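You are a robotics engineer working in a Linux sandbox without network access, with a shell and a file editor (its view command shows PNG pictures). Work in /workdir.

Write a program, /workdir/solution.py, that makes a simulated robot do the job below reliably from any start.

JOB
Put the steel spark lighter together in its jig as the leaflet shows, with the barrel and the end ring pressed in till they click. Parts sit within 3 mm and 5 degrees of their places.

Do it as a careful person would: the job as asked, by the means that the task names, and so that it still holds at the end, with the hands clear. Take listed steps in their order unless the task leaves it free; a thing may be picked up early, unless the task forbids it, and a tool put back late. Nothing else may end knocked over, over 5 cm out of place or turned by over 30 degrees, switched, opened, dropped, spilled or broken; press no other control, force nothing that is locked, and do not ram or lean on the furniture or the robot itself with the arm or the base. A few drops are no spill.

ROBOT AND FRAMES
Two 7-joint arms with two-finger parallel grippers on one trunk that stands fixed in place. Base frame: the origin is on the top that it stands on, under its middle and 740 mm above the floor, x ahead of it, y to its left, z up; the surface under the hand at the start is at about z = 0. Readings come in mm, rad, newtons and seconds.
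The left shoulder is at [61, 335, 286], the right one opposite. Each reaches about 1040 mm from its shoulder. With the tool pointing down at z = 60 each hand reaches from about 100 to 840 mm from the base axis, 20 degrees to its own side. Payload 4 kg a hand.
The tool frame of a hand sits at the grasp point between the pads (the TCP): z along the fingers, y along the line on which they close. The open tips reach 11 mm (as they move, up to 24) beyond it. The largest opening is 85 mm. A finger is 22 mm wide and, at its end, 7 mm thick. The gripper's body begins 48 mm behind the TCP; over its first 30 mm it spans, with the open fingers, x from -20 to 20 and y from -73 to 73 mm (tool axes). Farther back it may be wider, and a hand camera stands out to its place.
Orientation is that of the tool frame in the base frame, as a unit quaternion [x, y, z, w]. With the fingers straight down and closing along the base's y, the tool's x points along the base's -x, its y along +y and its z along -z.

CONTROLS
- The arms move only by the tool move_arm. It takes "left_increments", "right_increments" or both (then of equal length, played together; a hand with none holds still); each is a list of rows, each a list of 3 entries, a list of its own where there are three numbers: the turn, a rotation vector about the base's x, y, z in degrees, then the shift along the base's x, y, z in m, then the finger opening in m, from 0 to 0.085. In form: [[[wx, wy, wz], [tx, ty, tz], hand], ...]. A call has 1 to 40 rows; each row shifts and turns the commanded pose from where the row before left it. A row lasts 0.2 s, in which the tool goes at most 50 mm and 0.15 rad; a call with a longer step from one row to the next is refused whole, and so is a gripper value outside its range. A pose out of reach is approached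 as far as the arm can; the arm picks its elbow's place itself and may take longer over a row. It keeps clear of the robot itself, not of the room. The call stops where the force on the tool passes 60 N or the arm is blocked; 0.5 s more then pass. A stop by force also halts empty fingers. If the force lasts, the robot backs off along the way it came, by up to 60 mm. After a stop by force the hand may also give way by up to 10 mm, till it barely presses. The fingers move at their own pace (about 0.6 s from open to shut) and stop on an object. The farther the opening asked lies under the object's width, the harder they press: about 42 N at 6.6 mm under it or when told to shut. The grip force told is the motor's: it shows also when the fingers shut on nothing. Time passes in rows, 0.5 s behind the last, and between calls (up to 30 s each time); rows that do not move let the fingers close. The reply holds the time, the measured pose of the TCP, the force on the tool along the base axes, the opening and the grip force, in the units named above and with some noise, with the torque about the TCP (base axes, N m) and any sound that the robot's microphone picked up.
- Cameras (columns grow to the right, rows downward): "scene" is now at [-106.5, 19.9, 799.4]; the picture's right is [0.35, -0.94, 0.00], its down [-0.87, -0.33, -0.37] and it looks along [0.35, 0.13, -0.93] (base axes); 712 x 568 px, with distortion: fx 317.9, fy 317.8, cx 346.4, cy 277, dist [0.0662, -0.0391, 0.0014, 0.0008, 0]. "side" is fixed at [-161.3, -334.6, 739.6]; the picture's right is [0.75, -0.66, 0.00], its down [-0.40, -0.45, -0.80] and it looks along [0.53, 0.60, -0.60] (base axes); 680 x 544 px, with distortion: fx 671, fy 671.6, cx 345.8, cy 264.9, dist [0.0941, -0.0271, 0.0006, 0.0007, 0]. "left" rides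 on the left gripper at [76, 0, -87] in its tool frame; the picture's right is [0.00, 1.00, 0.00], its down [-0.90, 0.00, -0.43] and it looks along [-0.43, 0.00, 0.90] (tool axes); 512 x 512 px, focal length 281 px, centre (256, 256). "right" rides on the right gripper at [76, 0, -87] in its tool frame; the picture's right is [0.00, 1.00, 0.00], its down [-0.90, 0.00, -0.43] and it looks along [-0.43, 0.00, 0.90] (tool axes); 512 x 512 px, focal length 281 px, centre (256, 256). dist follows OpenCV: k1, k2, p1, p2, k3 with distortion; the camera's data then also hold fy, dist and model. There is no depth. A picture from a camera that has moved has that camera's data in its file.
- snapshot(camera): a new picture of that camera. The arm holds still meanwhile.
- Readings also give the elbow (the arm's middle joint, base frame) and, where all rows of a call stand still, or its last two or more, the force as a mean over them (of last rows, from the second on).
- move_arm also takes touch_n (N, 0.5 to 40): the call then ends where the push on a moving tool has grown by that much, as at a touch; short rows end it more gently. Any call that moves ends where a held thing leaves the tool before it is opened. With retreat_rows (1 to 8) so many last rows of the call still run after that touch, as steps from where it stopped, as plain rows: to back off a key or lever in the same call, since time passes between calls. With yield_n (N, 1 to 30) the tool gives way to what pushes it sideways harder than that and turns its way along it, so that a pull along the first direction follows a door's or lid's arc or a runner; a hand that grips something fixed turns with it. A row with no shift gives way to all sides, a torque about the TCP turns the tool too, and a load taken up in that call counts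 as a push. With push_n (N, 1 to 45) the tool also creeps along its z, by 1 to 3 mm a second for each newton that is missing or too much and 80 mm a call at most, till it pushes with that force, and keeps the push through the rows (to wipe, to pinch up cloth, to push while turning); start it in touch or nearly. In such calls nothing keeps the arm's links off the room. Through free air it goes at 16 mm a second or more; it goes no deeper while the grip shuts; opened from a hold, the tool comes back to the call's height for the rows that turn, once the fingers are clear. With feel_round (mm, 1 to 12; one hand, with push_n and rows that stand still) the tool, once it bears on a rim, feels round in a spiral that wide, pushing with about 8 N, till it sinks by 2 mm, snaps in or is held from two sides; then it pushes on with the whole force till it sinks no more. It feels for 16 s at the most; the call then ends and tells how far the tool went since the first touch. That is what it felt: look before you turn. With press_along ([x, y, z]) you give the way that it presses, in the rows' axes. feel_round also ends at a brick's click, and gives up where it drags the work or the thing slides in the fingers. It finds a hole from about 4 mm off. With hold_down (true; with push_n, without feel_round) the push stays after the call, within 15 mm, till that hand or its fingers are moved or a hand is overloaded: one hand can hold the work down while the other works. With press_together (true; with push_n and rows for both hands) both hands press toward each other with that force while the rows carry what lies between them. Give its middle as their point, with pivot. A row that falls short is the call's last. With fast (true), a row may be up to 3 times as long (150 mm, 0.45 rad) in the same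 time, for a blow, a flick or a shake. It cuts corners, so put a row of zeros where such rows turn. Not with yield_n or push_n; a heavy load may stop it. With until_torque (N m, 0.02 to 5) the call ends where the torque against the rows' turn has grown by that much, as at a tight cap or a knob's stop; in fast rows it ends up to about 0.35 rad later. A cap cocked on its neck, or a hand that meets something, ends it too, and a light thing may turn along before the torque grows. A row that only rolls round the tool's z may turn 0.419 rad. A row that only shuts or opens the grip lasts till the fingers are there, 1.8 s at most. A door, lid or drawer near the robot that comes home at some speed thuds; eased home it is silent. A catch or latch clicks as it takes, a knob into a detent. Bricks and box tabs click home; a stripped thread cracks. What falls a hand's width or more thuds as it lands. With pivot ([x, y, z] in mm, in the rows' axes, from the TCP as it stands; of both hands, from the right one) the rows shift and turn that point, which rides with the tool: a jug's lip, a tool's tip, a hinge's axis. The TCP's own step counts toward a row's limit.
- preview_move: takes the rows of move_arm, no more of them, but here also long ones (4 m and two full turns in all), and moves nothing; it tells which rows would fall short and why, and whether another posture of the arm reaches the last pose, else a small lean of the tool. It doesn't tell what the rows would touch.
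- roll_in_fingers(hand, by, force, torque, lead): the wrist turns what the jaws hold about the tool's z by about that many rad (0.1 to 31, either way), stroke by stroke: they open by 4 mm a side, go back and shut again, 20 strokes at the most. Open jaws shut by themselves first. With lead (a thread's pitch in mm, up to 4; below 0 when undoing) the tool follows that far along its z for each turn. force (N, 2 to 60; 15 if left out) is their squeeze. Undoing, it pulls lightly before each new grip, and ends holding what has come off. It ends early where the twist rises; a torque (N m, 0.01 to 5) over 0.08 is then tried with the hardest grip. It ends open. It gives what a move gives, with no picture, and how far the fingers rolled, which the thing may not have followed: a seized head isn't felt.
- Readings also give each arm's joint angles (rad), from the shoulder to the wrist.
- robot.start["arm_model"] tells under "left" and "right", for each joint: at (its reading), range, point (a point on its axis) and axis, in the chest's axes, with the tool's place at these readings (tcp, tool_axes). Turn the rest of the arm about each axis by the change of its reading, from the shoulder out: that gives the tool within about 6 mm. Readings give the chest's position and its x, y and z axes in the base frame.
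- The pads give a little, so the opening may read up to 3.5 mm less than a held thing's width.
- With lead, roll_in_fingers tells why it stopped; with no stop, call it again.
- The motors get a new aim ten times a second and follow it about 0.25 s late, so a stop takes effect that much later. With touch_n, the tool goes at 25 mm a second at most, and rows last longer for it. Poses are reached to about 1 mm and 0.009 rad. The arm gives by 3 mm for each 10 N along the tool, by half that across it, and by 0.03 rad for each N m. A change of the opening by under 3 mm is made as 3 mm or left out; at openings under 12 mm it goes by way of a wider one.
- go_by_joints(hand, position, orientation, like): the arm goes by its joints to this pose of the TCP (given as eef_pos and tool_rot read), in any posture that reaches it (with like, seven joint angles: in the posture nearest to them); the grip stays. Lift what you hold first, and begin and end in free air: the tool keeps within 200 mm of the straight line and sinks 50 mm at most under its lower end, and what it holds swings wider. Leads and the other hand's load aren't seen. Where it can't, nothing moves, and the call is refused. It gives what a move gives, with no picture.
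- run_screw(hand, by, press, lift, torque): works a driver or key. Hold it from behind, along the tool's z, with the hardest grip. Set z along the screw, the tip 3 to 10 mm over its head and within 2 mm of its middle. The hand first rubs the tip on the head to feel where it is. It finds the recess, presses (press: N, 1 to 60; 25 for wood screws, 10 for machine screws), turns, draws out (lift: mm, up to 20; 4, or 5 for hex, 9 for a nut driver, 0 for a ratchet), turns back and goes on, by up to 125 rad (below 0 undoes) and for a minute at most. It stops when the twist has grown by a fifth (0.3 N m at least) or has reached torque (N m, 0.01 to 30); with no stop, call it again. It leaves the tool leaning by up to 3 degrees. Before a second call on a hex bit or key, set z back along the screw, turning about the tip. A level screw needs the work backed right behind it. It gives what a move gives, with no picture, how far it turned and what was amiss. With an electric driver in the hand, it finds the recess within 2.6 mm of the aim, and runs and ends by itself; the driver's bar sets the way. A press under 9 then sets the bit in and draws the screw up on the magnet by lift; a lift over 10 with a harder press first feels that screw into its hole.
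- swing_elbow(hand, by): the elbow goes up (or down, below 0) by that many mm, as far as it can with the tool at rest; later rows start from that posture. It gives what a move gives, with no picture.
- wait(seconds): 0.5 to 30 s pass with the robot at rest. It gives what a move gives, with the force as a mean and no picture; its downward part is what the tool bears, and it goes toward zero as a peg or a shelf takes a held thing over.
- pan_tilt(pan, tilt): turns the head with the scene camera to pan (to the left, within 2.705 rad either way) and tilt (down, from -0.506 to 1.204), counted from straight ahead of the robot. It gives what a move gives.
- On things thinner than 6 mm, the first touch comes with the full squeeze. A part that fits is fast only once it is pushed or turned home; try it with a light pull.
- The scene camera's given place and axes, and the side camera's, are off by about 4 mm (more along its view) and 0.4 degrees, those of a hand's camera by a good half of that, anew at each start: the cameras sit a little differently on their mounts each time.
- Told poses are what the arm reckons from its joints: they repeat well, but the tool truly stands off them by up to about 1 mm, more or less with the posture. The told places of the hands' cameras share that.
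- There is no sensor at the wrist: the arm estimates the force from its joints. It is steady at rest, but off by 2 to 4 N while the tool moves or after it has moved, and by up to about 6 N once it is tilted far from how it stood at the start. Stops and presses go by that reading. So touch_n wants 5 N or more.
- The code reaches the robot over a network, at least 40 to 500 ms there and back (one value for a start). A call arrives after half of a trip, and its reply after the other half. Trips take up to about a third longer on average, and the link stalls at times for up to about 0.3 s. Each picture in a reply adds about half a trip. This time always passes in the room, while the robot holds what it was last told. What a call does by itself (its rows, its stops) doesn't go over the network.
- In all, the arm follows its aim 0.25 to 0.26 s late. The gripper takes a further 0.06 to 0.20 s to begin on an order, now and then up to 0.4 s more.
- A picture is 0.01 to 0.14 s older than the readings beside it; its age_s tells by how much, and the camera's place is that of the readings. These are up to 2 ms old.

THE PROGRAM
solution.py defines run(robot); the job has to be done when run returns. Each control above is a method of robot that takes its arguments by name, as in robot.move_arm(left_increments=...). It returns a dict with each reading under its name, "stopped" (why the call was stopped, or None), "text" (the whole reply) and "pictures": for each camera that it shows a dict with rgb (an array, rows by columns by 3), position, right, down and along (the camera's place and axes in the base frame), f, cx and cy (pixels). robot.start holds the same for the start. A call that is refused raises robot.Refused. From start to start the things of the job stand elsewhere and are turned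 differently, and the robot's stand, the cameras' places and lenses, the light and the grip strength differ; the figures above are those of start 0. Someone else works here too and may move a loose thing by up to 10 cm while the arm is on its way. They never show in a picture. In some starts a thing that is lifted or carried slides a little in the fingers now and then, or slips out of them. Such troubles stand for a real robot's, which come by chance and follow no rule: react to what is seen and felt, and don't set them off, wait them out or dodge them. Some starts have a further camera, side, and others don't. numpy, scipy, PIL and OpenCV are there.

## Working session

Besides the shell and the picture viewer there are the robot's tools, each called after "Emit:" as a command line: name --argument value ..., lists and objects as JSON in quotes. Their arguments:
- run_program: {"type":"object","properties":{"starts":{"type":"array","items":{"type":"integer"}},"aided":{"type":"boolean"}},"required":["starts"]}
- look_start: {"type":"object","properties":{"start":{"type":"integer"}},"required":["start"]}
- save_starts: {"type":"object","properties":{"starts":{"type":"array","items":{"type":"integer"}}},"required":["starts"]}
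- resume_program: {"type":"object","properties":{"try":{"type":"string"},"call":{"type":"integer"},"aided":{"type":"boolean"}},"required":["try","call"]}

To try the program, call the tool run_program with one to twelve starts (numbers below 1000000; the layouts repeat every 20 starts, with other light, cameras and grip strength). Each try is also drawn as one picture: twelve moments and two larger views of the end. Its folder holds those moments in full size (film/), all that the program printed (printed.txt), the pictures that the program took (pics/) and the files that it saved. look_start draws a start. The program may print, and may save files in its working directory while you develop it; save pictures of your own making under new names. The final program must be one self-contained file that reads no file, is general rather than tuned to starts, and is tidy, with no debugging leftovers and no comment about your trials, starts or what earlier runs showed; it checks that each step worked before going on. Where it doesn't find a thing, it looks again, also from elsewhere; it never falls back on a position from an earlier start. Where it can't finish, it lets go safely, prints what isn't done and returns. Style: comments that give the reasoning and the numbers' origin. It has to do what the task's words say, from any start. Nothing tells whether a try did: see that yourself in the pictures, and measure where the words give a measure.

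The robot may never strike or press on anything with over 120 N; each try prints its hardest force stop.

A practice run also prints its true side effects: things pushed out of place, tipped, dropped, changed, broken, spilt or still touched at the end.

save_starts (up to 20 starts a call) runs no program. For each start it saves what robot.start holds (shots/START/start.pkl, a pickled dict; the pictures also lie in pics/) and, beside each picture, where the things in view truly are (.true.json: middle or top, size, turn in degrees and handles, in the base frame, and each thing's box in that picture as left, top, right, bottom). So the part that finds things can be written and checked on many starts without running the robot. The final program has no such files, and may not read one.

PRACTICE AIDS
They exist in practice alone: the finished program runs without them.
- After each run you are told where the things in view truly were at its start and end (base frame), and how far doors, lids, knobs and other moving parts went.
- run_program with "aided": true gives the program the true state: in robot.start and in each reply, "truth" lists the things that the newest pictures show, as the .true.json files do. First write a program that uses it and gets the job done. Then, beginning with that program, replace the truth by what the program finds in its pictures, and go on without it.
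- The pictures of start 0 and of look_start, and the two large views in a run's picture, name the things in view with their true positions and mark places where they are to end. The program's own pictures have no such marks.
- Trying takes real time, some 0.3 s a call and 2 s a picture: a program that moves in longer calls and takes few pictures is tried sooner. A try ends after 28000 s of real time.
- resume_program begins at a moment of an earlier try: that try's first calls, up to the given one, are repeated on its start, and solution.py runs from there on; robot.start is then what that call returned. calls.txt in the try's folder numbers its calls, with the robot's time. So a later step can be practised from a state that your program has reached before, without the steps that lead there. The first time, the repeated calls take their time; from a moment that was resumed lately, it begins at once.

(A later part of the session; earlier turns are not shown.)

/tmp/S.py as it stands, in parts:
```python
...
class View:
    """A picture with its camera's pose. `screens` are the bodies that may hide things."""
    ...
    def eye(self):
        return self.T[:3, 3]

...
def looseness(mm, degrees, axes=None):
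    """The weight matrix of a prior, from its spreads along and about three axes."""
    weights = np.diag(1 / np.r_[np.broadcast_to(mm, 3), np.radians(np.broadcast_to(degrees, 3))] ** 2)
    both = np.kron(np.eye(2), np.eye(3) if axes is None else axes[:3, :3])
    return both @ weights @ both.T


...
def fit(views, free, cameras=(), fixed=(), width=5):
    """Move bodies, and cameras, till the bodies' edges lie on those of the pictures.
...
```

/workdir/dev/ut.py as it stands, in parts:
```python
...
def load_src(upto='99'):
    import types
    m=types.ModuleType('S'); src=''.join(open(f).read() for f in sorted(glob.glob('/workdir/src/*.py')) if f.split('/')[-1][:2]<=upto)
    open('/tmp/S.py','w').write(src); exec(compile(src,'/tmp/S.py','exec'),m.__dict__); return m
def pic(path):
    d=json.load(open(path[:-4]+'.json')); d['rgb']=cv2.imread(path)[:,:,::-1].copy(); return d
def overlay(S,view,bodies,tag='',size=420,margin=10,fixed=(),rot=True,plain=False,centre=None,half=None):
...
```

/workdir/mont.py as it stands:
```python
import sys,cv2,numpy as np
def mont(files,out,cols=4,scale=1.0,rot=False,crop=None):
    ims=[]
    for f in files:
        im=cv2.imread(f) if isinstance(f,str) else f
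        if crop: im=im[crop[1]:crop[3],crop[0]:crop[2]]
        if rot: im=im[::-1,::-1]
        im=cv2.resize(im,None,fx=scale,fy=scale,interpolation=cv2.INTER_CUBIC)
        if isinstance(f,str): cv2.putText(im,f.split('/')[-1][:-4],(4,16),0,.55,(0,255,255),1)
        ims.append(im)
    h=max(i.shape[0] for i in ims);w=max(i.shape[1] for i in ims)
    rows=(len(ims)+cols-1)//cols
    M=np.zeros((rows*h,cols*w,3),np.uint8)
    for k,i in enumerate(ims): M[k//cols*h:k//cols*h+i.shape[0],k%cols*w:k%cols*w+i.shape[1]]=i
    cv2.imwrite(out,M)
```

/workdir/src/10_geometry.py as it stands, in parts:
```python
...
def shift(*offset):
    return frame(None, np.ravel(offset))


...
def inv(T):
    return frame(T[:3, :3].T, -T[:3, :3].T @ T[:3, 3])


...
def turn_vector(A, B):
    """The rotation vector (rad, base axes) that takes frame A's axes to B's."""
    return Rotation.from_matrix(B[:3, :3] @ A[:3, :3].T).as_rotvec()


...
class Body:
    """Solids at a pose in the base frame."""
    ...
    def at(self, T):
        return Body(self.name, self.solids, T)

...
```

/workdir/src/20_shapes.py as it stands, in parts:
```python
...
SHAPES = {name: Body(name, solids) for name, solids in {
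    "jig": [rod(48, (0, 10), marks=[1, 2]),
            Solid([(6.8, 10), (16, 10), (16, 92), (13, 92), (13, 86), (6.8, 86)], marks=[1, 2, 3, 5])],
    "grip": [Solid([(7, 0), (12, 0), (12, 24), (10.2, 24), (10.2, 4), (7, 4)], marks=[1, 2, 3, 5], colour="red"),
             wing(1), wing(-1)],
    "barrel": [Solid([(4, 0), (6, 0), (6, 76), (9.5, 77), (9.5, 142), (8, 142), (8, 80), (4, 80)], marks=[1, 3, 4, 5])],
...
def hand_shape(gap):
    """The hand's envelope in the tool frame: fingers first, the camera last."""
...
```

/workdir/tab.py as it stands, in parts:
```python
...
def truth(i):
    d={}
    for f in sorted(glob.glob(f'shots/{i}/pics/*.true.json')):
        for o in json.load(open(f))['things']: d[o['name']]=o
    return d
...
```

View /workdir/a.png

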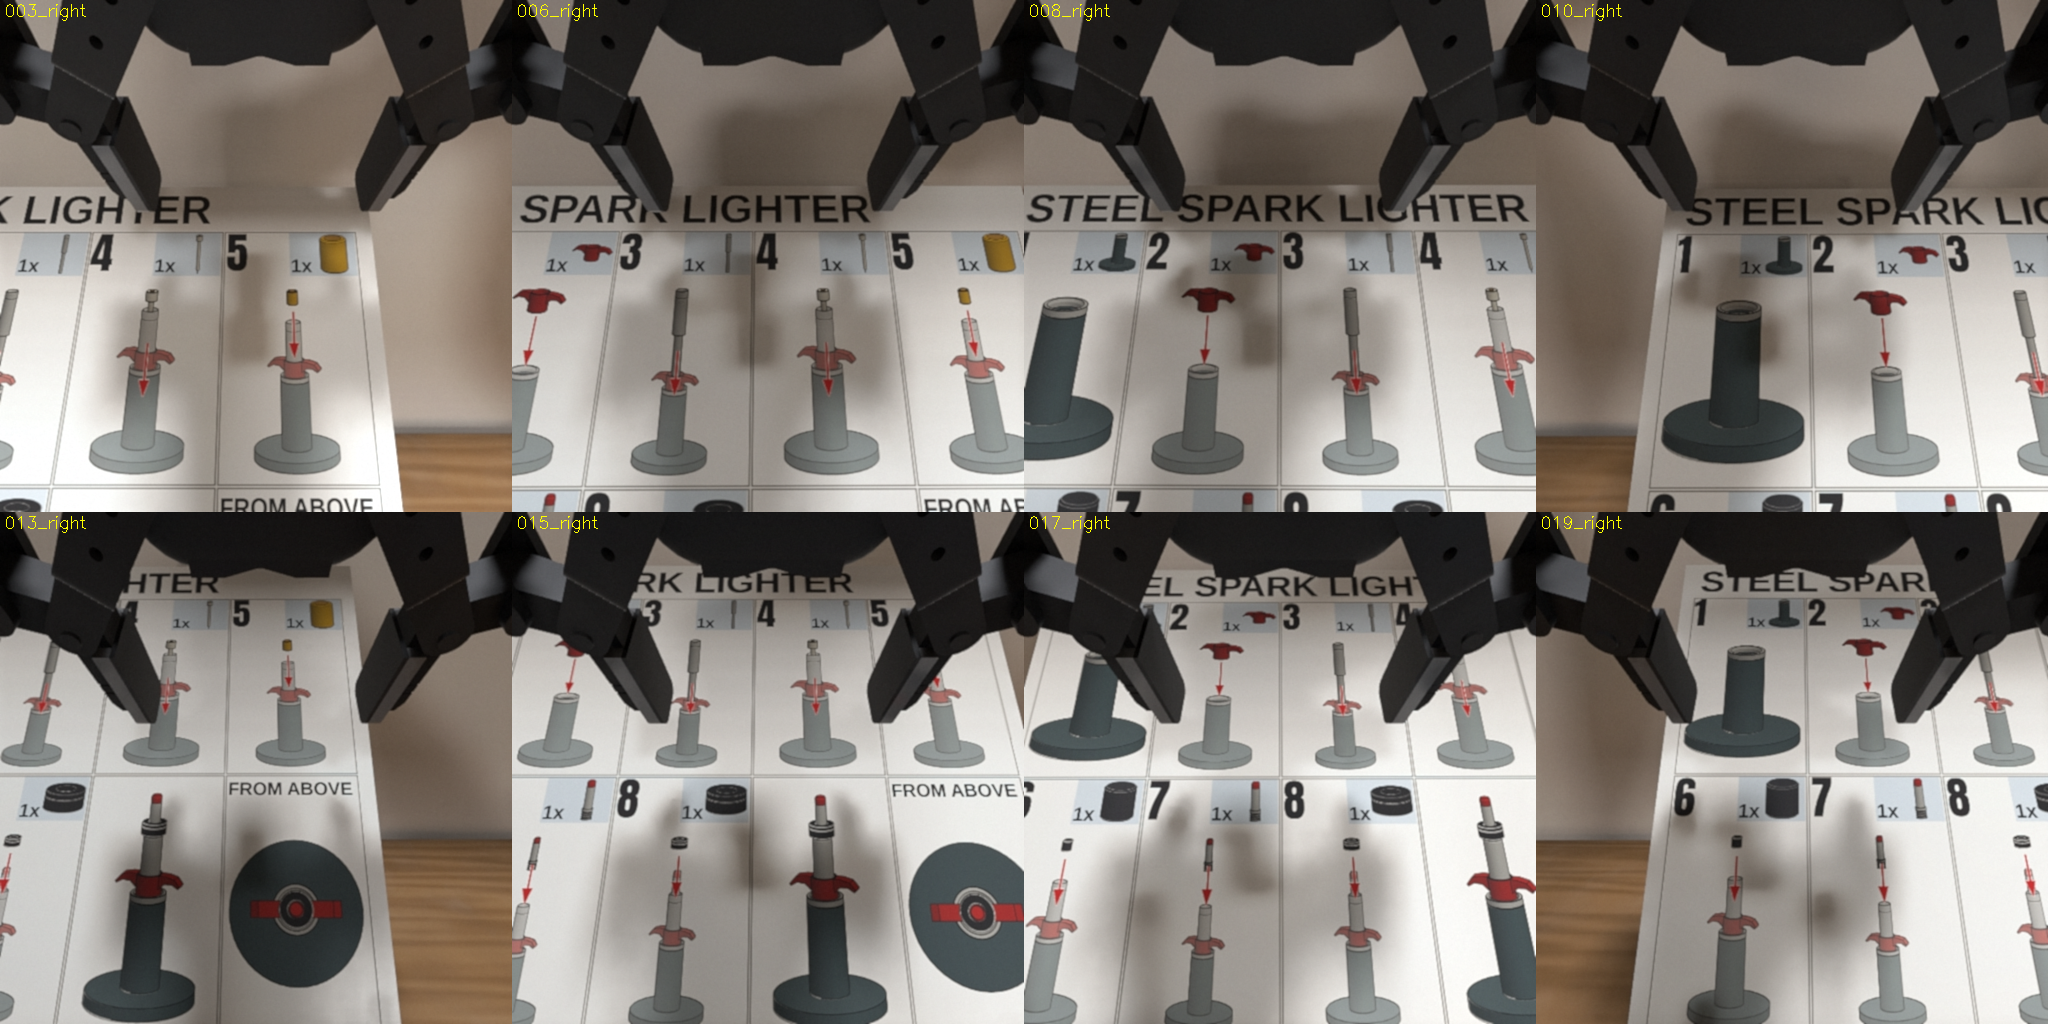

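```bash
cd /workdir && cat >> dev/ut.py <<'EOF'
class Run:
    def __init__(s,S,d):
        s.S=S; s.d=d if d.startswith('runs') else sorted(glob.glob(f'runs/*{d}'))[-1]; s.L=pickle.load(open(s.d+'/log.pkl','rb'))
        ns=[e[1] for e in s.L if e[0]=='call' and e[2]=='snapshot']
        fs=[f for f in sorted(glob.glob(s.d+'/pics/*.png'),key=lambda f:int(f.split('/')[-1].split('_')[0])) if '/000_' not in f]
        s.files=dict(zip(ns,fs)); s.truth=([e[1] for e in s.L if e[0]=='truth'] or [None])[-1]
    def file(s,n): return s.files[n[0]] if n[0] else f'{s.d}/pics/000_{n[1]}.png'
    def body(s,b):
        S=s.S
        if b[0]=='hand': return S.Body('hand',S.hand_shape(int(round(b[3]))).solids[:b[2]],b[1])
        return S.SHAPES[b[0]].at(b[1].copy())
    def view(s,v):
        V=s.S.View(pic(s.file(v['n'])),screens=[s.body(b) for b in v['screens']]); V.T=v['T'].copy(); V.n=v['n']; return V
    def shots(s,tag,side=None): return [s.view(e[3]) for e in s.L if e[0]=='shot' and e[1]==tag and side in(None,e[2])]
EOF
python3 - <<'EOF'
from dev.ut import *
S=load_src()
fs=[R.file(v.n) for R in (Run(S,'start10'),Run(S,'start1')) for v in R.shots('survey')]
mont(fs,'a.png',2,scale=1.8,crop=(0,0,512,340))
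EOF
```

```text
(no output)
```

View /workdir/a.png

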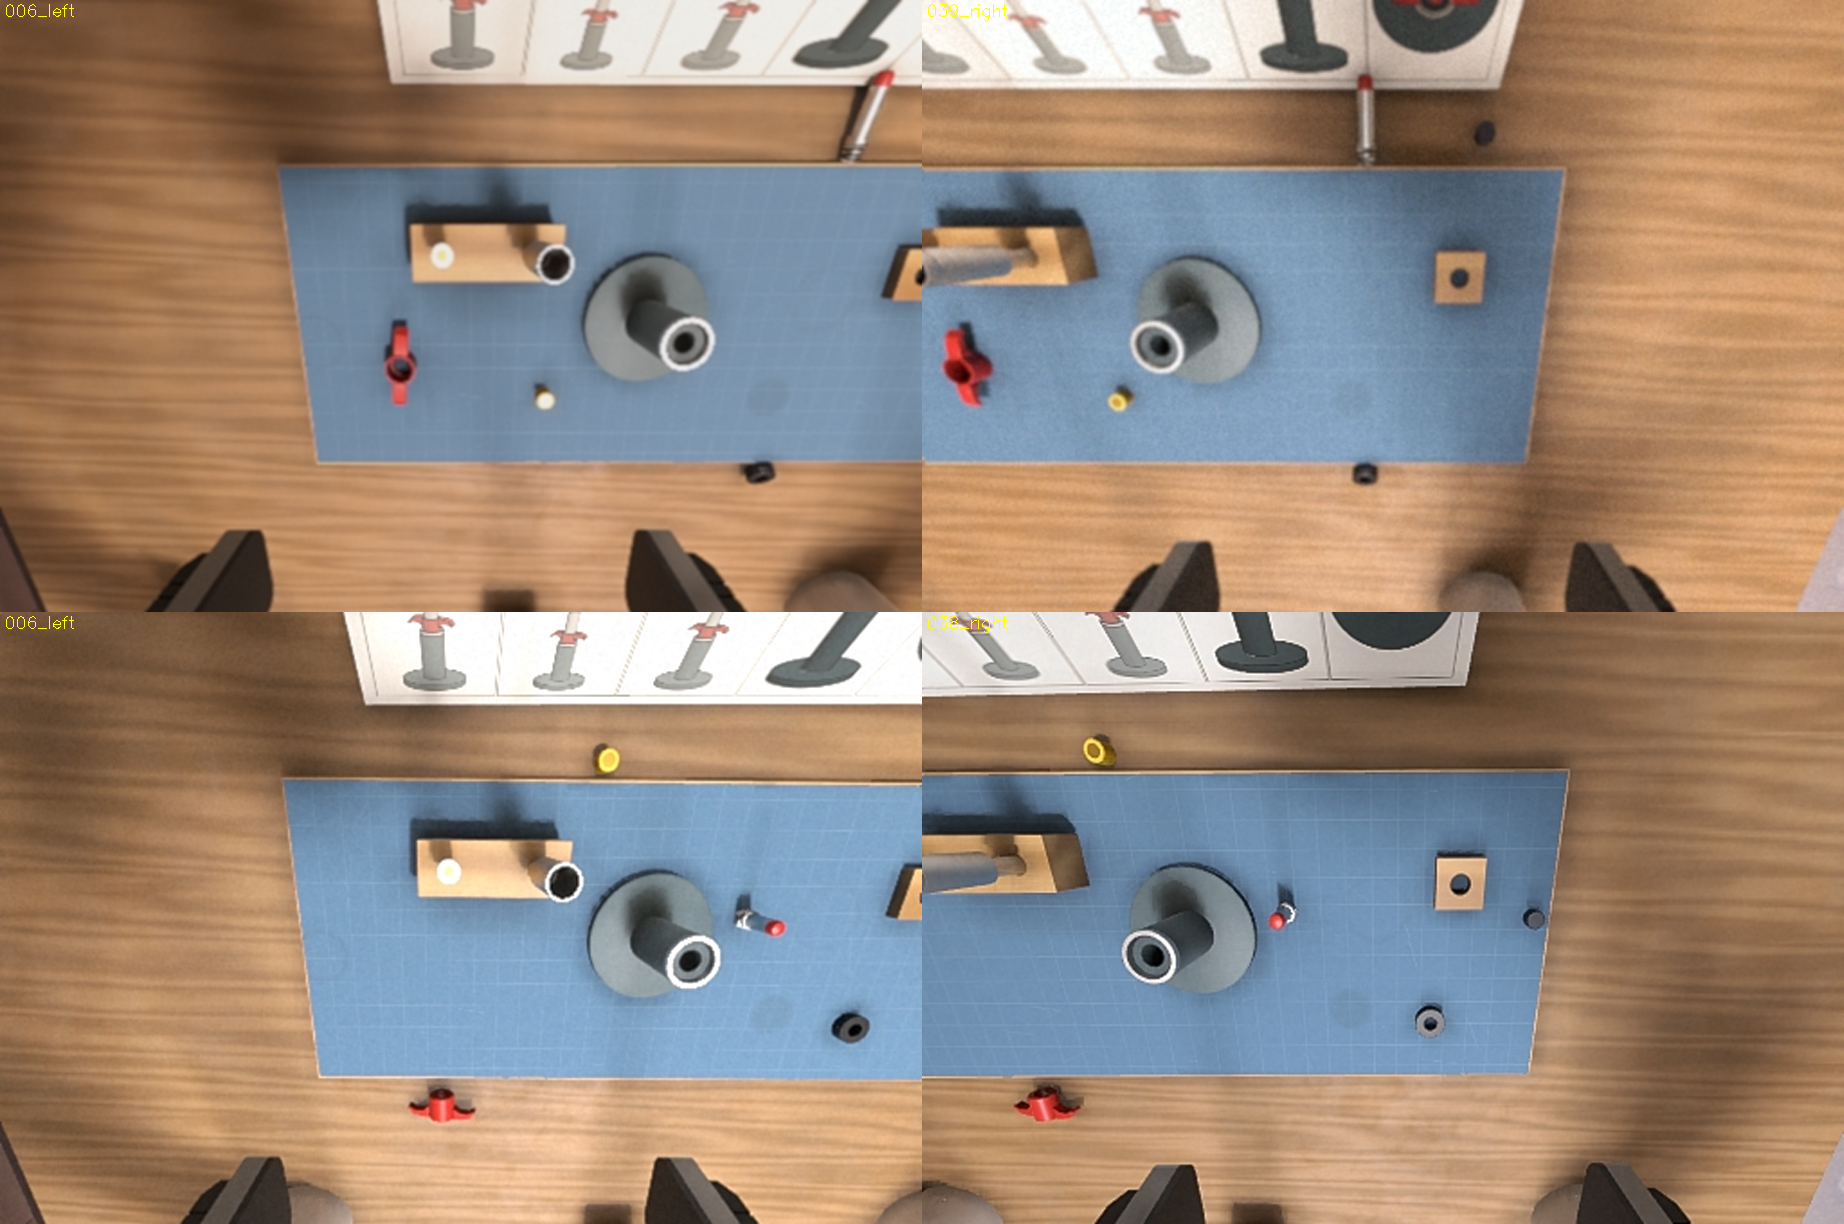

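Emit:
run_program --starts '[23,27,32,33,26,36,35,28,22,38]' --aided true

```text
start 23: the program ran to its end; ended at 104 s after 48 calls; force stops 0; side effects: none; picture: runs/010_start23/film.png
truly, at the start (base frame, mm): finger grip middle [494.0, 193.0, 12.0], turned -90.0 degrees; long electrode middle [418.0, 178.0, 54.0], turned -90.0 degrees; piezo crystal middle [290.0, 9.0, 20.0], turned -53.0 degrees; striker slug middle [343.0, -188.0, 18.0], turned 151.0 degrees; push plunger middle [439.0, -173.0, 37.0], turned -172.0 degrees; steel barrel middle [417.0, 118.0, 82.0], turned -90.0 degrees; end ring middle [367.0, 118.0, 17.0], turned 92.0 degrees; upright jig middle [365.0, 20.0, 57.0], turned -90.0 degrees; spark lighter leaflet middle [603.0, 50.0, 133.0], turned -90.0 degrees; spark lighter board middle [355.0, 20.0, 28.0], turned -90.0 degrees
truly, at the end (base frame, mm): finger grip middle [494.0, 193.0, 12.0], turned -90.0 degrees; long electrode middle [418.0, 178.0, 54.0], turned -90.0 degrees; piezo crystal middle [290.0, 9.0, 20.0], turned -53.0 degrees; striker slug middle [343.0, -188.0, 18.0], turned 151.0 degrees; push plunger middle [439.0, -173.0, 37.0], turned -172.0 degrees; steel barrel middle [417.0, 118.0, 82.0], turned -90.0 degrees; end ring middle [340.0, 185.0, 17.0], turned 74.0 degrees
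survey left t 15.7 roll -28 j7 -29 elbow off 14 strain 0.00
calib left t 21.7 roll 110 j7 91 elbow off 92 strain 0.00
calib left t 26.5 roll -0 j7 -6 elbow off 35 strain 0.00
calib left t 31.3 roll -109 j7 -105 elbow off 13 strain 0.00
grip left t 39.2 roll 146 j7 119 elbow off 112 strain 0.54
grip left t 41.6 roll 136 j7 112 elbow off 111 strain 0.29
crystal left t 44.8 roll 128 j7 96 elbow off 117 strain 0.53
crystal left t 47.4 roll 121 j7 91 elbow off 124 strain 0.19
ring left t 50.7 roll 106 j7 81 elbow off 84 strain 0.66
ring left t 53.3 roll 102 j7 80 elbow off 90 strain 0.27
barrel left t 56.1 roll 109 j7 96 elbow off 68 strain 0.00
barrel left t 58.7 roll 106 j7 90 elbow off 86 strain 0.00
electrode left t 62.4 roll 119 j7 102 elbow off 73 strain 0.00
electrode left t 65.0 roll 113 j7 94 elbow off 86 strain 0.00
survey right t 73.7 roll 33 j7 37 elbow off 31 strain 0.00
calib right t 77.3 roll 110 j7 118 elbow off 47 strain 0.00
calib right t 82.1 roll -0 j7 23 elbow off 126 strain 0.00
calib right t 86.9 roll -109 j7 -67 elbow off 230 strain 0.00
slug right t 91.9 roll -20 j7 14 elbow off 121 strain 0.60
slug right t 94.3 roll -5 j7 28 elbow off 113 strain 0.67
plunger right t 97.1 roll -4 j7 22 elbow off 113 strain 0.04
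plunger right t 99.7 roll 9 j7 34 elbow off 108 strain 0.03
END t=104 calls=48 cpu=2

start 27: the program ran to its end; ended at 96 s after 44 calls; force stops 0; side effects: none; picture: runs/010_start27/film.png
truly, at the start (base frame, mm): finger grip middle [251.0, 335.0, 23.0], turned -35.0 degrees; long electrode middle [317.0, 278.0, 54.0], turned -90.0 degrees; piezo crystal middle [161.0, 47.0, 20.0], turned -103.0 degrees; striker slug middle [357.0, 9.0, 18.0], turned -102.0 degrees; push plunger middle [402.0, 116.0, 15.0], turned 85.0 degrees; steel barrel middle [317.0, 218.0, 82.0], turned -90.0 degrees; end ring middle [339.0, 158.0, 17.0], turned 9.0 degrees; spark lighter leaflet middle [516.0, 82.0, 133.0], turned -89.0 degrees; upright jig middle [265.0, 120.0, 57.0], turned -90.0 degrees; spark lighter board middle [255.0, 120.0, 28.0], turned -90.0 degrees
truly, at the end (base frame, mm): finger grip middle [251.0, 335.0, 23.0], turned -35.0 degrees; long electrode middle [317.0, 278.0, 54.0], turned -90.0 degrees; piezo crystal middle [161.0, 47.0, 20.0], turned -103.0 degrees; striker slug middle [357.0, 9.0, 18.0], turned -102.0 degrees; push plunger middle [402.0, 116.0, 15.0], turned 85.0 degrees; steel barrel middle [317.0, 218.0, 82.0], turned -90.0 degrees; end ring middle [339.0, 158.0, 17.0], turned 9.0 degrees
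survey left t 15.4 roll -16 j7 -17 elbow off 7 strain 0.00
calib left t 21.2 roll 109 j7 109 elbow off 6 strain 0.00
calib left t 25.7 roll -0 j7 1 elbow off 1 strain 0.00
calib left t 30.3 roll -109 j7 -109 elbow off 4 strain 0.00
crystal left t 34.3 roll -54 j7 -59 elbow off 24 strain 0.56
crystal left t 36.6 roll -41 j7 -47 elbow off 21 strain 0.84
slug left t 41.6 roll 91 j7 67 elbow off 94 strain 0.36
slug left t 43.7 roll 91 j7 70 elbow off 93 strain 0.00
plunger left t 46.5 roll 153 j7 119 elbow off 127 strain 0.75
plunger left t 48.9 roll 142 j7 110 elbow off 130 strain 0.43
ring left t 54.4 roll 1 j7 -6 elbow off 27 strain 0.62
ring left t 56.7 roll 15 j7 8 elbow off 28 strain 0.55
survey right t 64.1 roll 56 j7 56 elbow off 7 strain 0.00
calib right t 67.0 roll 110 j7 107 elbow off 7 strain 0.00
calib right t 71.7 roll 1 j7 10 elbow off 55 strain 0.00
calib right t 76.2 roll -109 j7 -85 elbow off 132 strain 0.00
no view grip
barrel right t 78.8 roll -131 j7 -114 elbow off 106 strain 0.49
barrel right t 81.2 roll -138 j7 -114 elbow off 134 strain 0.33
electrode right t 84.5 roll -149 j7 -134 elbow off 95 strain 0.85
electrode right t 86.9 roll -156 j7 -135 elbow off 127 strain 0.82
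END t=96 calls=44 cpu=2

start 32: the program ran to its end; ended at 127 s after 48 calls; force stops 0; side effects: none; picture: runs/010_start32/film.png
truly, at the start (base frame, mm): finger grip middle [271.0, 182.0, 23.0], turned -104.0 degrees; long electrode middle [418.0, 128.0, 54.0], turned -90.0 degrees; piezo crystal middle [265.0, 105.0, 20.0], turned -57.0 degrees; striker slug middle [365.0, -191.0, 18.0], turned -135.0 degrees; push plunger middle [495.0, -231.0, 26.0], turned 160.0 degrees; steel barrel middle [417.0, 68.0, 82.0], turned -90.0 degrees; end ring middle [315.0, -320.0, 12.0], turned 124.0 degrees; spark lighter leaflet middle [622.0, -23.0, 133.0], turned -90.0 degrees; upright jig middle [365.0, -30.0, 57.0], turned -90.0 degrees; spark lighter board middle [355.0, -30.0, 28.0], turned -90.0 degrees
truly, at the end (base frame, mm): finger grip middle [359.0, 150.0, 23.0], turned -104.0 degrees; long electrode middle [418.0, 128.0, 54.0], turned -90.0 degrees; piezo crystal middle [265.0, 105.0, 20.0], turned -57.0 degrees; striker slug middle [365.0, -191.0, 18.0], turned -135.0 degrees; push plunger middle [495.0, -231.0, 26.0], turned 160.0 degrees; steel barrel middle [417.0, 68.0, 82.0], turned -90.0 degrees; end ring middle [315.0, -320.0, 12.0], turned 124.0 degrees
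survey left t 16.4 roll -35 j7 -37 elbow off 18 strain 0.00
calib left t 23.1 roll 110 j7 90 elbow off 104 strain 0.00
calib left t 28.4 roll -0 j7 -6 elbow off 36 strain 0.00
calib left t 33.7 roll -109 j7 -103 elbow off 21 strain 0.00
crystal left t 38.9 roll -15 j7 -24 elbow off 34 strain 0.65
crystal left t 42.0 roll 1 j7 -8 elbow off 33 strain 0.69
ring left t 50.0 roll 153 j7 133 elbow off 122 strain 0.74
ring left t 53.1 roll 146 j7 133 elbow off 82 strain 1.00
barrel left t 58.0 roll 126 j7 104 elbow off 112 strain 0.02
barrel left t 61.2 roll 119 j7 97 elbow off 121 strain 0.00
electrode left t 65.4 roll 111 j7 89 elbow off 98 strain 0.00
electrode left t 68.6 roll 107 j7 84 elbow off 110 strain 0.00
survey right t 77.8 roll 26 j7 34 elbow off 51 strain 0.00
calib right t 82.1 roll 110 j7 127 elbow off 86 strain 0.00
calib right t 87.5 roll -0 j7 35 elbow off 187 strain 0.00
calib right t 92.8 roll -109 j7 -53 elbow off 316 strain 0.00
grip right t 96.7 roll -110 j7 -72 elbow off 241 strain 0.00
grip right t 99.8 roll -114 j7 -64 elbow off 296 strain 0.00
slug right t 107.4 roll -4 j7 46 elbow off 195 strain 0.55
slug right t 110.8 roll 12 j7 59 elbow off 188 strain 0.54
plunger right t 117.0 roll -142 j7 -87 elbow off 316 strain 0.44
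plunger right t 119.9 roll -151 j7 -90 elbow off 340 strain 0.69
END t=126 calls=48 cpu=2

start 33: the program ran to its end; ended at 102 s after 48 calls; force stops 0; side effects: none; picture: runs/010_start33/film.png
truly, at the start (base frame, mm): finger grip middle [274.0, 151.0, 23.0], turned 165.0 degrees; long electrode middle [367.0, 228.0, 54.0], turned -90.0 degrees; piezo crystal middle [200.0, -136.0, 20.0], turned -116.0 degrees; striker slug middle [455.0, 41.0, 7.0], turned 84.0 degrees; push plunger middle [396.0, -158.0, 37.0], turned -43.0 degrees; steel barrel middle [367.0, 168.0, 82.0], turned -90.0 degrees; end ring middle [434.0, 108.0, 12.0], turned 154.0 degrees; spark lighter leaflet middle [565.0, 70.0, 133.0], turned -90.0 degrees; upright jig middle [315.0, 70.0, 57.0], turned -90.0 degrees; spark lighter board middle [305.0, 70.0, 28.0], turned -90.0 degrees
truly, at the end (base frame, mm): finger grip middle [274.0, 151.0, 23.0], turned 165.0 degrees; long electrode middle [367.0, 228.0, 54.0], turned -90.0 degrees; piezo crystal middle [200.0, -136.0, 20.0], turned -116.0 degrees; striker slug middle [455.0, 41.0, 7.0], turned 84.0 degrees; push plunger middle [396.0, -158.0, 37.0], turned -43.0 degrees; steel barrel middle [367.0, 168.0, 82.0], turned -90.0 degrees; end ring middle [434.0, 108.0, 12.0], turned 154.0 degrees
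survey left t 15.3 roll -23 j7 -22 elbow off 2 strain 0.00
calib left t 21.2 roll 109 j7 101 elbow off 43 strain 0.00
calib left t 25.9 roll 0 j7 -3 elbow off 21 strain 0.00
calib left t 30.5 roll -110 j7 -107 elbow off 4 strain 0.00
crystal left t 34.5 roll -55 j7 -63 elbow off 39 strain 0.00
crystal left t 37.0 roll -48 j7 -57 elbow off 41 strain 0.03
slug left t 44.0 roll 148 j7 109 elbow off 175 strain 0.61
slug left t 46.2 roll 139 j7 105 elbow off 167 strain 0.38
ring left t 48.8 roll 154 j7 111 elbow off 177 strain 0.75
ring left t 51.1 roll 143 j7 105 elbow off 174 strain 0.48
barrel left t 55.2 roll 113 j7 97 elbow off 79 strain 0.00
barrel left t 57.6 roll 108 j7 84 elbow off 120 strain 0.00
electrode left t 61.0 roll 124 j7 100 elbow off 98 strain 0.15
electrode left t 63.5 roll 116 j7 88 elbow off 125 strain 0.00
survey right t 72.3 roll 44 j7 52 elbow off 46 strain 0.00
calib right t 75.5 roll 109 j7 122 elbow off 71 strain 0.00
calib right t 80.2 roll 0 j7 29 elbow off 157 strain 0.00
calib right t 85.0 roll -109 j7 -62 elbow off 268 strain 0.00
grip right t 87.8 roll -111 j7 -71 elbow off 239 strain 0.00
grip right t 90.3 roll -115 j7 -65 elbow off 276 strain 0.00
plunger right t 95.8 roll -19 j7 20 elbow off 174 strain 0.14
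plunger right t 98.4 roll -6 j7 34 elbow off 167 strain 0.25
END t=102 calls=48 cpu=2

start 26: the program ran to its end; ended at 101 s after 40 calls; force stops 0; side effects: none; picture: runs/010_start26/film.png
truly, at the start (base frame, mm): finger grip middle [144.0, 125.0, 23.0], turned -83.0 degrees; long electrode middle [318.0, 78.0, 54.0], turned -90.0 degrees; piezo crystal middle [143.0, -203.0, 20.0], turned 161.0 degrees; striker slug middle [322.0, -355.0, 18.0], turned -177.0 degrees; push plunger middle [262.0, -375.0, 26.0], turned -146.0 degrees; steel barrel middle [317.0, 18.0, 82.0], turned -90.0 degrees; end ring middle [163.0, -92.0, 17.0], turned -14.0 degrees; spark lighter leaflet middle [517.0, -150.0, 133.0], turned -90.0 degrees; upright jig middle [265.0, -80.0, 57.0], turned -90.0 degrees; spark lighter board middle [255.0, -80.0, 28.0], turned -90.0 degrees
truly, at the end (base frame, mm): finger grip middle [144.0, 125.0, 23.0], turned -83.0 degrees; long electrode middle [318.0, 78.0, 54.0], turned -90.0 degrees; piezo crystal middle [143.0, -203.0, 20.0], turned 161.0 degrees; striker slug middle [322.0, -355.0, 18.0], turned -177.0 degrees; push plunger middle [262.0, -375.0, 26.0], turned -146.0 degrees; steel barrel middle [317.0, 18.0, 82.0], turned -90.0 degrees; end ring middle [163.0, -92.0, 17.0], turned -14.0 degrees; spark lighter leaflet middle [517.0, -150.0, 133.0], turned -90.0 degrees
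survey left t 16.7 roll -52 j7 -51 elbow off 3 strain 0.00
calib left t 23.7 roll 109 j7 102 elbow off 41 strain 0.00
calib left t 29.1 roll -0 j7 4 elbow off 13 strain 0.00
calib left t 34.5 roll -110 j7 -94 elbow off 71 strain 0.00
crystal left t 38.2 roll -137 j7 -117 elbow off 90 strain 0.31
crystal left t 41.1 roll -144 j7 -121 elbow off 95 strain 0.50
no view slug
no view plunger
ring left t 46.5 roll -40 j7 -34 elbow off 14 strain 0.00
ring left t 49.6 roll -30 j7 -25 elbow off 11 strain 0.25
barrel left t 53.9 roll -34 j7 -28 elbow off 25 strain 0.00
barrel left t 56.9 roll -24 j7 -18 elbow off 23 strain 0.00
electrode left t 59.9 roll -29 j7 -22 elbow off 24 strain 0.00
electrode left t 63.0 roll -17 j7 -9 elbow off 27 strain 0.00
survey right t 70.8 roll 26 j7 33 elbow off 44 strain 0.00
calib right t 75.0 roll 109 j7 109 elbow off 4 strain 0.00
calib right t 80.4 roll 0 j7 2 elbow off 14 strain 0.00
calib right t 85.8 roll -109 j7 -105 elbow off 21 strain 0.00
grip right t 90.0 roll -25 j7 -22 elbow off 23 strain 0.00
grip right t 93.2 roll -14 j7 -11 elbow off 18 strain 0.00
END t=101 calls=40 cpu=2

start 36: the program ran to its end; ended at 121 s after 48 calls; force stops 0; side effects: none; picture: runs/010_start36/film.png
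truly, at the start (base frame, mm): finger grip middle [253.0, 220.0, 23.0], turned 12.0 degrees; long electrode middle [418.0, 228.0, 54.0], turned -90.0 degrees; piezo crystal middle [334.0, 227.0, 20.0], turned 52.0 degrees; striker slug middle [457.0, 64.0, 18.0], turned -84.0 degrees; push plunger middle [437.0, 8.0, 37.0], turned -19.0 degrees; steel barrel middle [417.0, 168.0, 82.0], turned -90.0 degrees; end ring middle [220.0, -153.0, 6.0], turned -42.0 degrees; spark lighter leaflet middle [602.0, 90.0, 133.0], turned -93.0 degrees; upright jig middle [365.0, 70.0, 57.0], turned -90.0 degrees; spark lighter board middle [355.0, 70.0, 28.0], turned -90.0 degrees
truly, at the end (base frame, mm): finger grip middle [253.0, 220.0, 23.0], turned 12.0 degrees; long electrode middle [418.0, 228.0, 54.0], turned -90.0 degrees; piezo crystal middle [334.0, 227.0, 20.0], turned 52.0 degrees; striker slug middle [457.0, 64.0, 18.0], turned -84.0 degrees; push plunger middle [437.0, 8.0, 37.0], turned -19.0 degrees; steel barrel middle [417.0, 168.0, 82.0], turned -90.0 degrees; end ring middle [220.0, -153.0, 6.0], turned -42.0 degrees
survey left t 16.2 roll -20 j7 -24 elbow off 28 strain 0.00
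calib left t 22.6 roll 109 j7 67 elbow off 215 strain 0.00
calib left t 27.9 roll 0 j7 -21 elbow off 106 strain 0.00
calib left t 33.3 roll -109 j7 -116 elbow off 36 strain 0.00
slug left t 41.3 roll 104 j7 60 elbow off 216 strain 0.00
slug left t 44.4 roll 101 j7 65 elbow off 199 strain 0.00
plunger left t 50.7 roll -43 j7 -60 elbow off 86 strain 0.00
plunger left t 53.7 roll -36 j7 -55 elbow off 89 strain 0.00
ring left t 57.9 roll -35 j7 -58 elbow off 115 strain 0.00
ring left t 61.2 roll -26 j7 -52 elbow off 118 strain 0.00
barrel left t 65.4 roll -29 j7 -44 elbow off 78 strain 0.00
barrel left t 68.4 roll -17 j7 -30 elbow off 67 strain 0.00
electrode left t 71.5 roll -22 j7 -39 elbow off 76 strain 0.00
electrode left t 74.8 roll -8 j7 -24 elbow off 71 strain 0.00
survey right t 82.3 roll 40 j7 42 elbow off 20 strain 0.00
calib right t 86.5 roll 109 j7 109 elbow off 8 strain 0.00
calib right t 91.9 roll 1 j7 13 elbow off 71 strain 0.00
calib right t 97.2 roll -109 j7 -80 elbow off 156 strain 0.00
grip right t 101.3 roll -89 j7 -67 elbow off 123 strain 0.03
grip right t 104.4 roll -88 j7 -58 elbow off 153 strain 0.00
crystal right t 108.2 roll -133 j7 -110 elbow off 135 strain 0.26
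crystal right t 111.5 roll -138 j7 -108 elbow off 170 strain 0.35
END t=121 calls=48 cpu=2

start 35: the program ran to its end; ended at 105 s after 48 calls; force stops 0; side effects: none; picture: runs/010_start35/film.png
truly, at the start (base frame, mm): finger grip middle [338.0, 223.0, 23.0], turned -130.0 degrees; long electrode middle [418.0, 278.0, 54.0], turned -90.0 degrees; piezo crystal middle [248.0, 76.0, 20.0], turned -178.0 degrees; striker slug middle [455.0, 19.0, 18.0], turned -136.0 degrees; push plunger middle [327.0, 45.0, 37.0], turned -99.0 degrees; steel barrel middle [417.0, 218.0, 82.0], turned -90.0 degrees; end ring middle [227.0, -89.0, 12.0], turned 23.0 degrees; spark lighter leaflet middle [595.0, 134.0, 133.0], turned -90.0 degrees; upright jig middle [365.0, 120.0, 57.0], turned -90.0 degrees; spark lighter board middle [355.0, 120.0, 28.0], turned -90.0 degrees
truly, at the end (base frame, mm): finger grip middle [338.0, 223.0, 23.0], turned -130.0 degrees; long electrode middle [418.0, 278.0, 54.0], turned -90.0 degrees; piezo crystal middle [248.0, 76.0, 20.0], turned -178.0 degrees; striker slug middle [455.0, 19.0, 18.0], turned -136.0 degrees; push plunger middle [327.0, 45.0, 37.0], turned -99.0 degrees; steel barrel middle [417.0, 218.0, 82.0], turned -90.0 degrees; end ring middle [227.0, -89.0, 12.0], turned 23.0 degrees
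survey left t 15.7 roll -12 j7 -12 elbow off 11 strain 0.00
calib left t 21.6 roll 109 j7 79 elbow off 148 strain 0.00
calib left t 26.6 roll -0 j7 -14 elbow off 71 strain 0.00
calib left t 31.5 roll -109 j7 -112 elbow off 22 strain 0.00
crystal left t 36.7 roll -22 j7 -50 elbow off 101 strain 0.56
crystal left t 39.4 roll -4 j7 -35 elbow off 104 strain 0.64
slug left t 44.7 roll 123 j7 77 elbow off 235 strain 0.02
slug left t 47.4 roll 118 j7 79 elbow off 216 strain 0.00
plunger left t 52.2 roll 6 j7 -26 elbow off 133 strain 0.20
plunger left t 54.7 roll 19 j7 -12 elbow off 137 strain 0.08
ring left t 58.1 roll 6 j7 -28 elbow off 149 strain 0.06
ring left t 60.9 roll 17 j7 -17 elbow off 155 strain 0.00
barrel left t 64.7 roll 16 j7 -4 elbow off 100 strain 0.00
barrel left t 67.2 roll 27 j7 6 elbow off 110 strain 0.00
electrode left t 69.7 roll 25 j7 0 elbow off 107 strain 0.00
electrode left t 72.3 roll 36 j7 11 elbow off 117 strain 0.00
survey right t 79.6 roll 45 j7 50 elbow off 32 strain 0.00
calib right t 83.2 roll 109 j7 112 elbow off 21 strain 0.00
calib right t 88.1 roll -0 j7 14 elbow off 82 strain 0.00
calib right t 93.0 roll -110 j7 -79 elbow off 172 strain 0.00
grip right t 96.4 roll -95 j7 -76 elbow off 112 strain 0.54
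grip right t 99.1 roll -96 j7 -67 elbow off 161 strain 0.00
END t=105 calls=48 cpu=2

start 28: the program ran to its end; ended at 99 s after 48 calls; force stops 0; side effects: none; picture: runs/010_start28/film.png
truly, at the start (base frame, mm): finger grip middle [222.0, 243.0, 12.0], turned 136.0 degrees; long electrode middle [417.0, 278.0, 54.0], turned -90.0 degrees; piezo crystal middle [377.0, 207.0, 20.0], turned 7.0 degrees; striker slug middle [344.0, -79.0, 18.0], turned -7.0 degrees; push plunger middle [416.0, -118.0, 37.0], turned -46.0 degrees; steel barrel middle [417.0, 218.0, 82.0], turned -90.0 degrees; end ring middle [312.0, -31.0, 17.0], turned -107.0 degrees; upright jig middle [365.0, 120.0, 57.0], turned -90.0 degrees; spark lighter leaflet middle [603.0, 58.0, 133.0], turned -93.0 degrees; spark lighter board middle [355.0, 120.0, 28.0], turned -90.0 degrees
truly, at the end (base frame, mm): finger grip middle [222.0, 243.0, 12.0], turned 136.0 degrees; long electrode middle [417.0, 278.0, 54.0], turned -90.0 degrees; piezo crystal middle [377.0, 207.0, 20.0], turned 7.0 degrees; striker slug middle [344.0, -79.0, 18.0], turned -7.0 degrees; push plunger middle [416.0, -118.0, 37.0], turned -46.0 degrees; steel barrel middle [417.0, 218.0, 82.0], turned -90.0 degrees; end ring middle [312.0, -31.0, 17.0], turned -107.0 degrees
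survey left t 15.2 roll -11 j7 -12 elbow off 11 strain 0.00
calib left t 20.8 roll 110 j7 78 elbow off 157 strain 0.00
calib left t 25.3 roll 0 j7 -15 elbow off 78 strain 0.00
calib left t 29.8 roll -109 j7 -113 elbow off 24 strain 0.00
crystal left t 38.0 roll 121 j7 93 elbow off 90 strain 0.77
crystal left t 40.1 roll 114 j7 87 elbow off 102 strain 0.41
barrel left t 42.7 roll 125 j7 111 elbow off 68 strain 0.00
barrel left t 45.0 roll 117 j7 99 elbow off 96 strain 0.00
electrode left t 49.4 roll 25 j7 17 elbow off 38 strain 0.00
electrode left t 51.5 roll 36 j7 28 elbow off 37 strain 0.00
survey right t 58.2 roll 45 j7 43 elbow off 4 strain 0.00
calib right t 61.4 roll 109 j7 102 elbow off 27 strain 0.00
calib right t 65.9 roll 0 j7 6 elbow off 38 strain 0.00
calib right t 70.4 roll -109 j7 -90 elbow off 106 strain 0.00
grip right t 77.4 roll 115 j7 105 elbow off 37 strain 0.00
grip right t 79.7 roll 112 j7 104 elbow off 32 strain 0.05
slug right t 83.6 roll -6 j7 -1 elbow off 24 strain 0.34
slug right t 86.0 roll 9 j7 13 elbow off 22 strain 0.35
plunger right t 88.5 roll 4 j7 4 elbow off 9 strain 0.07
plunger right t 90.8 roll 17 j7 17 elbow off 9 strain 0.00
ring right t 93.2 roll 3 j7 8 elbow off 24 strain 0.34
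ring right t 95.3 roll 15 j7 20 elbow off 24 strain 0.26
END t=99 calls=48 cpu=2

start 22: the program ran to its end; ended at 103 s after 48 calls; force stops 0; side effects: none; picture: runs/010_start22/film.png
truly, at the start (base frame, mm): finger grip middle [218.0, 72.0, 23.0], turned -31.0 degrees; long electrode middle [368.0, 278.0, 54.0], turned -90.0 degrees; piezo crystal middle [243.0, -33.0, 20.0], turned 150.0 degrees; striker slug middle [436.0, 93.0, 7.0], turned -175.0 degrees; push plunger middle [421.0, 137.0, 37.0], turned -18.0 degrees; steel barrel middle [367.0, 218.0, 82.0], turned -90.0 degrees; end ring middle [199.0, -38.0, 17.0], turned -175.0 degrees; spark lighter leaflet middle [569.0, 106.0, 133.0], turned -91.0 degrees; upright jig middle [315.0, 120.0, 57.0], turned -90.0 degrees; spark lighter board middle [305.0, 120.0, 28.0], turned -90.0 degrees
truly, at the end (base frame, mm): finger grip middle [218.0, 72.0, 23.0], turned -31.0 degrees; long electrode middle [368.0, 278.0, 54.0], turned -90.0 degrees; piezo crystal middle [243.0, -33.0, 20.0], turned 150.0 degrees; striker slug middle [436.0, 93.0, 7.0], turned -175.0 degrees; push plunger middle [421.0, 137.0, 37.0], turned -18.0 degrees; steel barrel middle [367.0, 218.0, 82.0], turned -90.0 degrees; end ring middle [199.0, -38.0, 17.0], turned -175.0 degrees
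survey left t 15.6 roll -13 j7 -4 elbow off 43 strain 0.00
calib left t 21.3 roll 109 j7 93 elbow off 76 strain 0.00
calib left t 26.1 roll -0 j7 -10 elbow off 52 strain 0.00
calib left t 30.9 roll -109 j7 -111 elbow off 15 strain 0.00
grip left t 35.3 roll -44 j7 -67 elbow off 85 strain 0.53
grip left t 37.9 roll -30 j7 -54 elbow off 75 strain 0.77
slug left t 44.9 roll 152 j7 98 elbow off 255 strain 0.72
slug left t 47.5 roll 142 j7 94 elbow off 244 strain 0.45
plunger left t 51.3 roll 110 j7 65 elbow off 205 strain 0.09
plunger left t 53.9 roll 107 j7 66 elbow off 207 strain 0.00
barrel left t 56.9 roll 99 j7 66 elbow off 163 strain 0.00
barrel left t 59.4 roll 97 j7 62 elbow off 180 strain 0.00
electrode left t 64.0 roll 2 j7 -18 elbow off 82 strain 0.07
electrode left t 66.6 roll 17 j7 -2 elbow off 84 strain 0.00
survey right t 73.5 roll 50 j7 51 elbow off 12 strain 0.00
calib right t 76.9 roll 109 j7 108 elbow off 4 strain 0.00
calib right t 81.7 roll 0 j7 12 elbow off 67 strain 0.00
calib right t 86.4 roll -109 j7 -82 elbow off 149 strain 0.00
crystal right t 91.2 roll -9 j7 7 elbow off 61 strain 0.47
crystal right t 93.6 roll 7 j7 22 elbow off 58 strain 0.48
ring right t 96.2 roll 16 j7 28 elbow off 43 strain 0.69
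ring right t 98.7 roll 30 j7 42 elbow off 44 strain 0.54
END t=103 calls=48 cpu=2

start 38: the program ran to its end; ended at 106 s after 48 calls; force stops 0; side effects: none; picture: runs/010_start38/film.png
truly, at the start (base frame, mm): finger grip middle [411.0, 218.0, 23.0], turned 20.0 degrees; long electrode middle [368.0, 128.0, 54.0], turned -90.0 degrees; piezo crystal middle [248.0, -213.0, 20.0], turned -21.0 degrees; striker slug middle [446.0, -181.0, 7.0], turned -43.0 degrees; push plunger middle [385.0, -257.0, 37.0], turned -152.0 degrees; steel barrel middle [367.0, 68.0, 82.0], turned -90.0 degrees; end ring middle [266.0, 77.0, 17.0], turned -20.0 degrees; spark lighter leaflet middle [565.0, -30.0, 133.0], turned -90.0 degrees; upright jig middle [315.0, -30.0, 57.0], turned -90.0 degrees; spark lighter board middle [305.0, -30.0, 28.0], turned -90.0 degrees
truly, at the end (base frame, mm): finger grip middle [411.0, 218.0, 23.0], turned 20.0 degrees; long electrode middle [368.0, 128.0, 54.0], turned -90.0 degrees; piezo crystal middle [248.0, -213.0, 20.0], turned -21.0 degrees; striker slug middle [446.0, -181.0, 7.0], turned -43.0 degrees; push plunger middle [385.0, -257.0, 37.0], turned -152.0 degrees; steel barrel middle [367.0, 68.0, 82.0], turned -90.0 degrees; end ring middle [266.0, 77.0, 17.0], turned -20.0 degrees
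survey left t 16.2 roll -40 j7 -41 elbow off 17 strain 0.00
calib left t 22.7 roll 109 j7 82 elbow off 135 strain 0.00
calib left t 27.8 roll -0 j7 -11 elbow off 60 strain 0.00
calib left t 32.9 roll -109 j7 -108 elbow off 5 strain 0.00
grip left t 36.3 roll -42 j7 -44 elbow off 15 strain 0.26
grip left t 39.0 roll -32 j7 -33 elbow off 14 strain 0.50
crystal left t 45.6 roll -33 j7 -45 elbow off 65 strain 0.00
crystal left t 48.3 roll -26 j7 -40 elbow off 74 strain 0.00
ring left t 51.7 roll -36 j7 -50 elbow off 53 strain 0.51
ring left t 54.4 roll -23 j7 -37 elbow off 49 strain 0.71
barrel left t 57.5 roll -25 j7 -35 elbow off 55 strain 0.00
barrel left t 60.2 roll -14 j7 -22 elbow off 48 strain 0.00
electrode left t 62.9 roll -19 j7 -30 elbow off 53 strain 0.00
electrode left t 65.7 roll -6 j7 -16 elbow off 45 strain 0.00
survey right t 72.8 roll 30 j7 27 elbow off 10 strain 0.00
calib right t 76.7 roll 109 j7 126 elbow off 84 strain 0.00
calib right t 81.8 roll 0 j7 38 elbow off 199 strain 0.00
calib right t 86.9 roll -109 j7 -48 elbow off 338 strain 0.00
slug right t 90.2 roll -133 j7 -72 elbow off 357 strain 0.25
slug right t 92.9 roll -143 j7 -73 elbow off 384 strain 0.53
plunger right t 98.8 roll -14 j7 43 elbow off 272 strain 0.35
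plunger right t 101.8 roll 0 j7 57 elbow off 261 strain 0.40
END t=106 calls=48 cpu=2
```

```bash
cd /workdir && cat > t2.py <<'EOF'
from dev.ut import *
S=load_src()
ims=[]
for d in sorted(glob.glob('runs/009*')+glob.glob('runs/010*')):
    R=Run(S,d); J=np.array(R.truth['jig']['centre'])*[1,1,0]+[0,0,11]
    for side in('left','right'):
        V=R.shots('calib',side)+R.shots('survey',side)
        jig=S.SHAPES['jig'].at(S.shift(J+[2,-2,0]))
        s=S.fit(V,[(jig,S.looseness((5,5,.1),.05))],[(V,S.looseness((2,2,3),.3))],width=8)
        m=S.inv(V[0].told)@V[0].T
        print(d[-7:],side[0],'%.2f'%s[0],jig.foot-J,m[:3,3],np.degrees(S.turn_vector(np.eye(4),m)))
        if len(ims)<12 and side=='left': ims+=[overlay(S,v,[jig],size=450) for v in V[:3]]
mont(ims,'a.png',4)
EOF
python3 t2.py
```

```text
_start1 l 0.54 [-0.14 -0.7   0.  ] [-1.53  1.17  3.47] [ 0.53 -0.03  0.23]
_start1 r 0.57 [ 0.92 -0.33  0.01] [-1.78 -0.71  9.95] [ 0.2   0.01 -0.09]
start10 l 0.51 [-0.22  0.49 -0.  ] [2.69 4.58 2.09] [0.56 0.18 0.45]
start10 r 0.48 [ 1.29 -0.15  0.  ] [-2.21 -0.87 -0.72] [ 0.08 -0.17 -0.26]
start22 l 0.51 [-0.55  0.03  0.  ] [-1.26  2.23  5.71] [0.27 0.11 0.01]
start22 r 0.59 [-0.73 -0.17  0.  ] [-0.76 -1.43  3.41] [ 0.29  0.19 -0.34]
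start23 l 0.48 [-0.41  0.81 -0.01] [ 2.9   5.14 -2.6 ] [ 0.21 -0.06 -0.2 ]
start23 r 0.58 [-0.34  0.26  0.  ] [-2.64  0.61  4.89] [ 0.16  0.31 -0.07]
start26 l 0.51 [-0.98  1.35  0.  ] [1.32 2.22 4.38] [0.41 0.04 0.25]
start26 r 0.54 [-1.79 -0.35  0.  ] [-0.58 -1.82  1.64] [ 0.44  0.12 -0.05]
start27 l 0.58 [-1.22  0.68 -0.  ] [-1.76  0.98 -0.49] [0.26 0.03 0.09]
start27 r 0.58 [ 0.23 -0.28 -0.  ] [1.23 4.52 1.7 ] [ 0.36  0.2  -0.32]
start28 l 0.54 [ 0.25 -0.1   0.01] [-0.07 -0.77  3.77] [ 0.27 -0.06  0.21]
start28 r 0.55 [-0.4   1.88 -0.  ] [-1.29  2.44 -0.36] [0.26 0.   0.02]
start32 l 0.58 [-0.49  0.68 -0.  ] [1.58 3.26 1.13] [ 0.45 -0.1   0.23]
start32 r 0.57 [ 0.15 -1.14 -0.  ] [-1.04  0.22 -2.43] [ 0.26  0.17 -0.3 ]
start33 l 0.53 [ 0.09 -0.49 -0.  ] [-0.68  1.3  -1.8 ] [ 0.31 -0.19  0.34]
start33 r 0.56 [0.41 1.44 0.  ] [-1.34  0.34  4.36] [ 0.22  0.01 -0.5 ]
start35 l 0.56 [-0.07 -0.76 -0.  ] [ 0.95  2.64 -2.08] [ 0.25 -0.17  0.03]
start35 r 0.57 [0.26 0.83 0.  ] [0.35 0.62 0.71] [ 0.38  0.23 -0.12]
start36 l 0.56 [ 0.23 -0.18  0.  ] [ 0.59 -0.69  2.61] [ 0.2  -0.36  0.21]
start36 r 0.53 [-1.55 -0.83  0.01] [-1.4  -0.35  7.12] [0.31 0.01 0.16]
start38 l 0.59 [-0.36 -0.9  -0.  ] [ 0.68  2.21 -1.73] [ 0.34 -0.04  0.14]
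start38 r 0.56 [-0.46  1.04  0.  ] [-0.75  2.01  3.74] [ 0.16 -0.23 -0.47]
```

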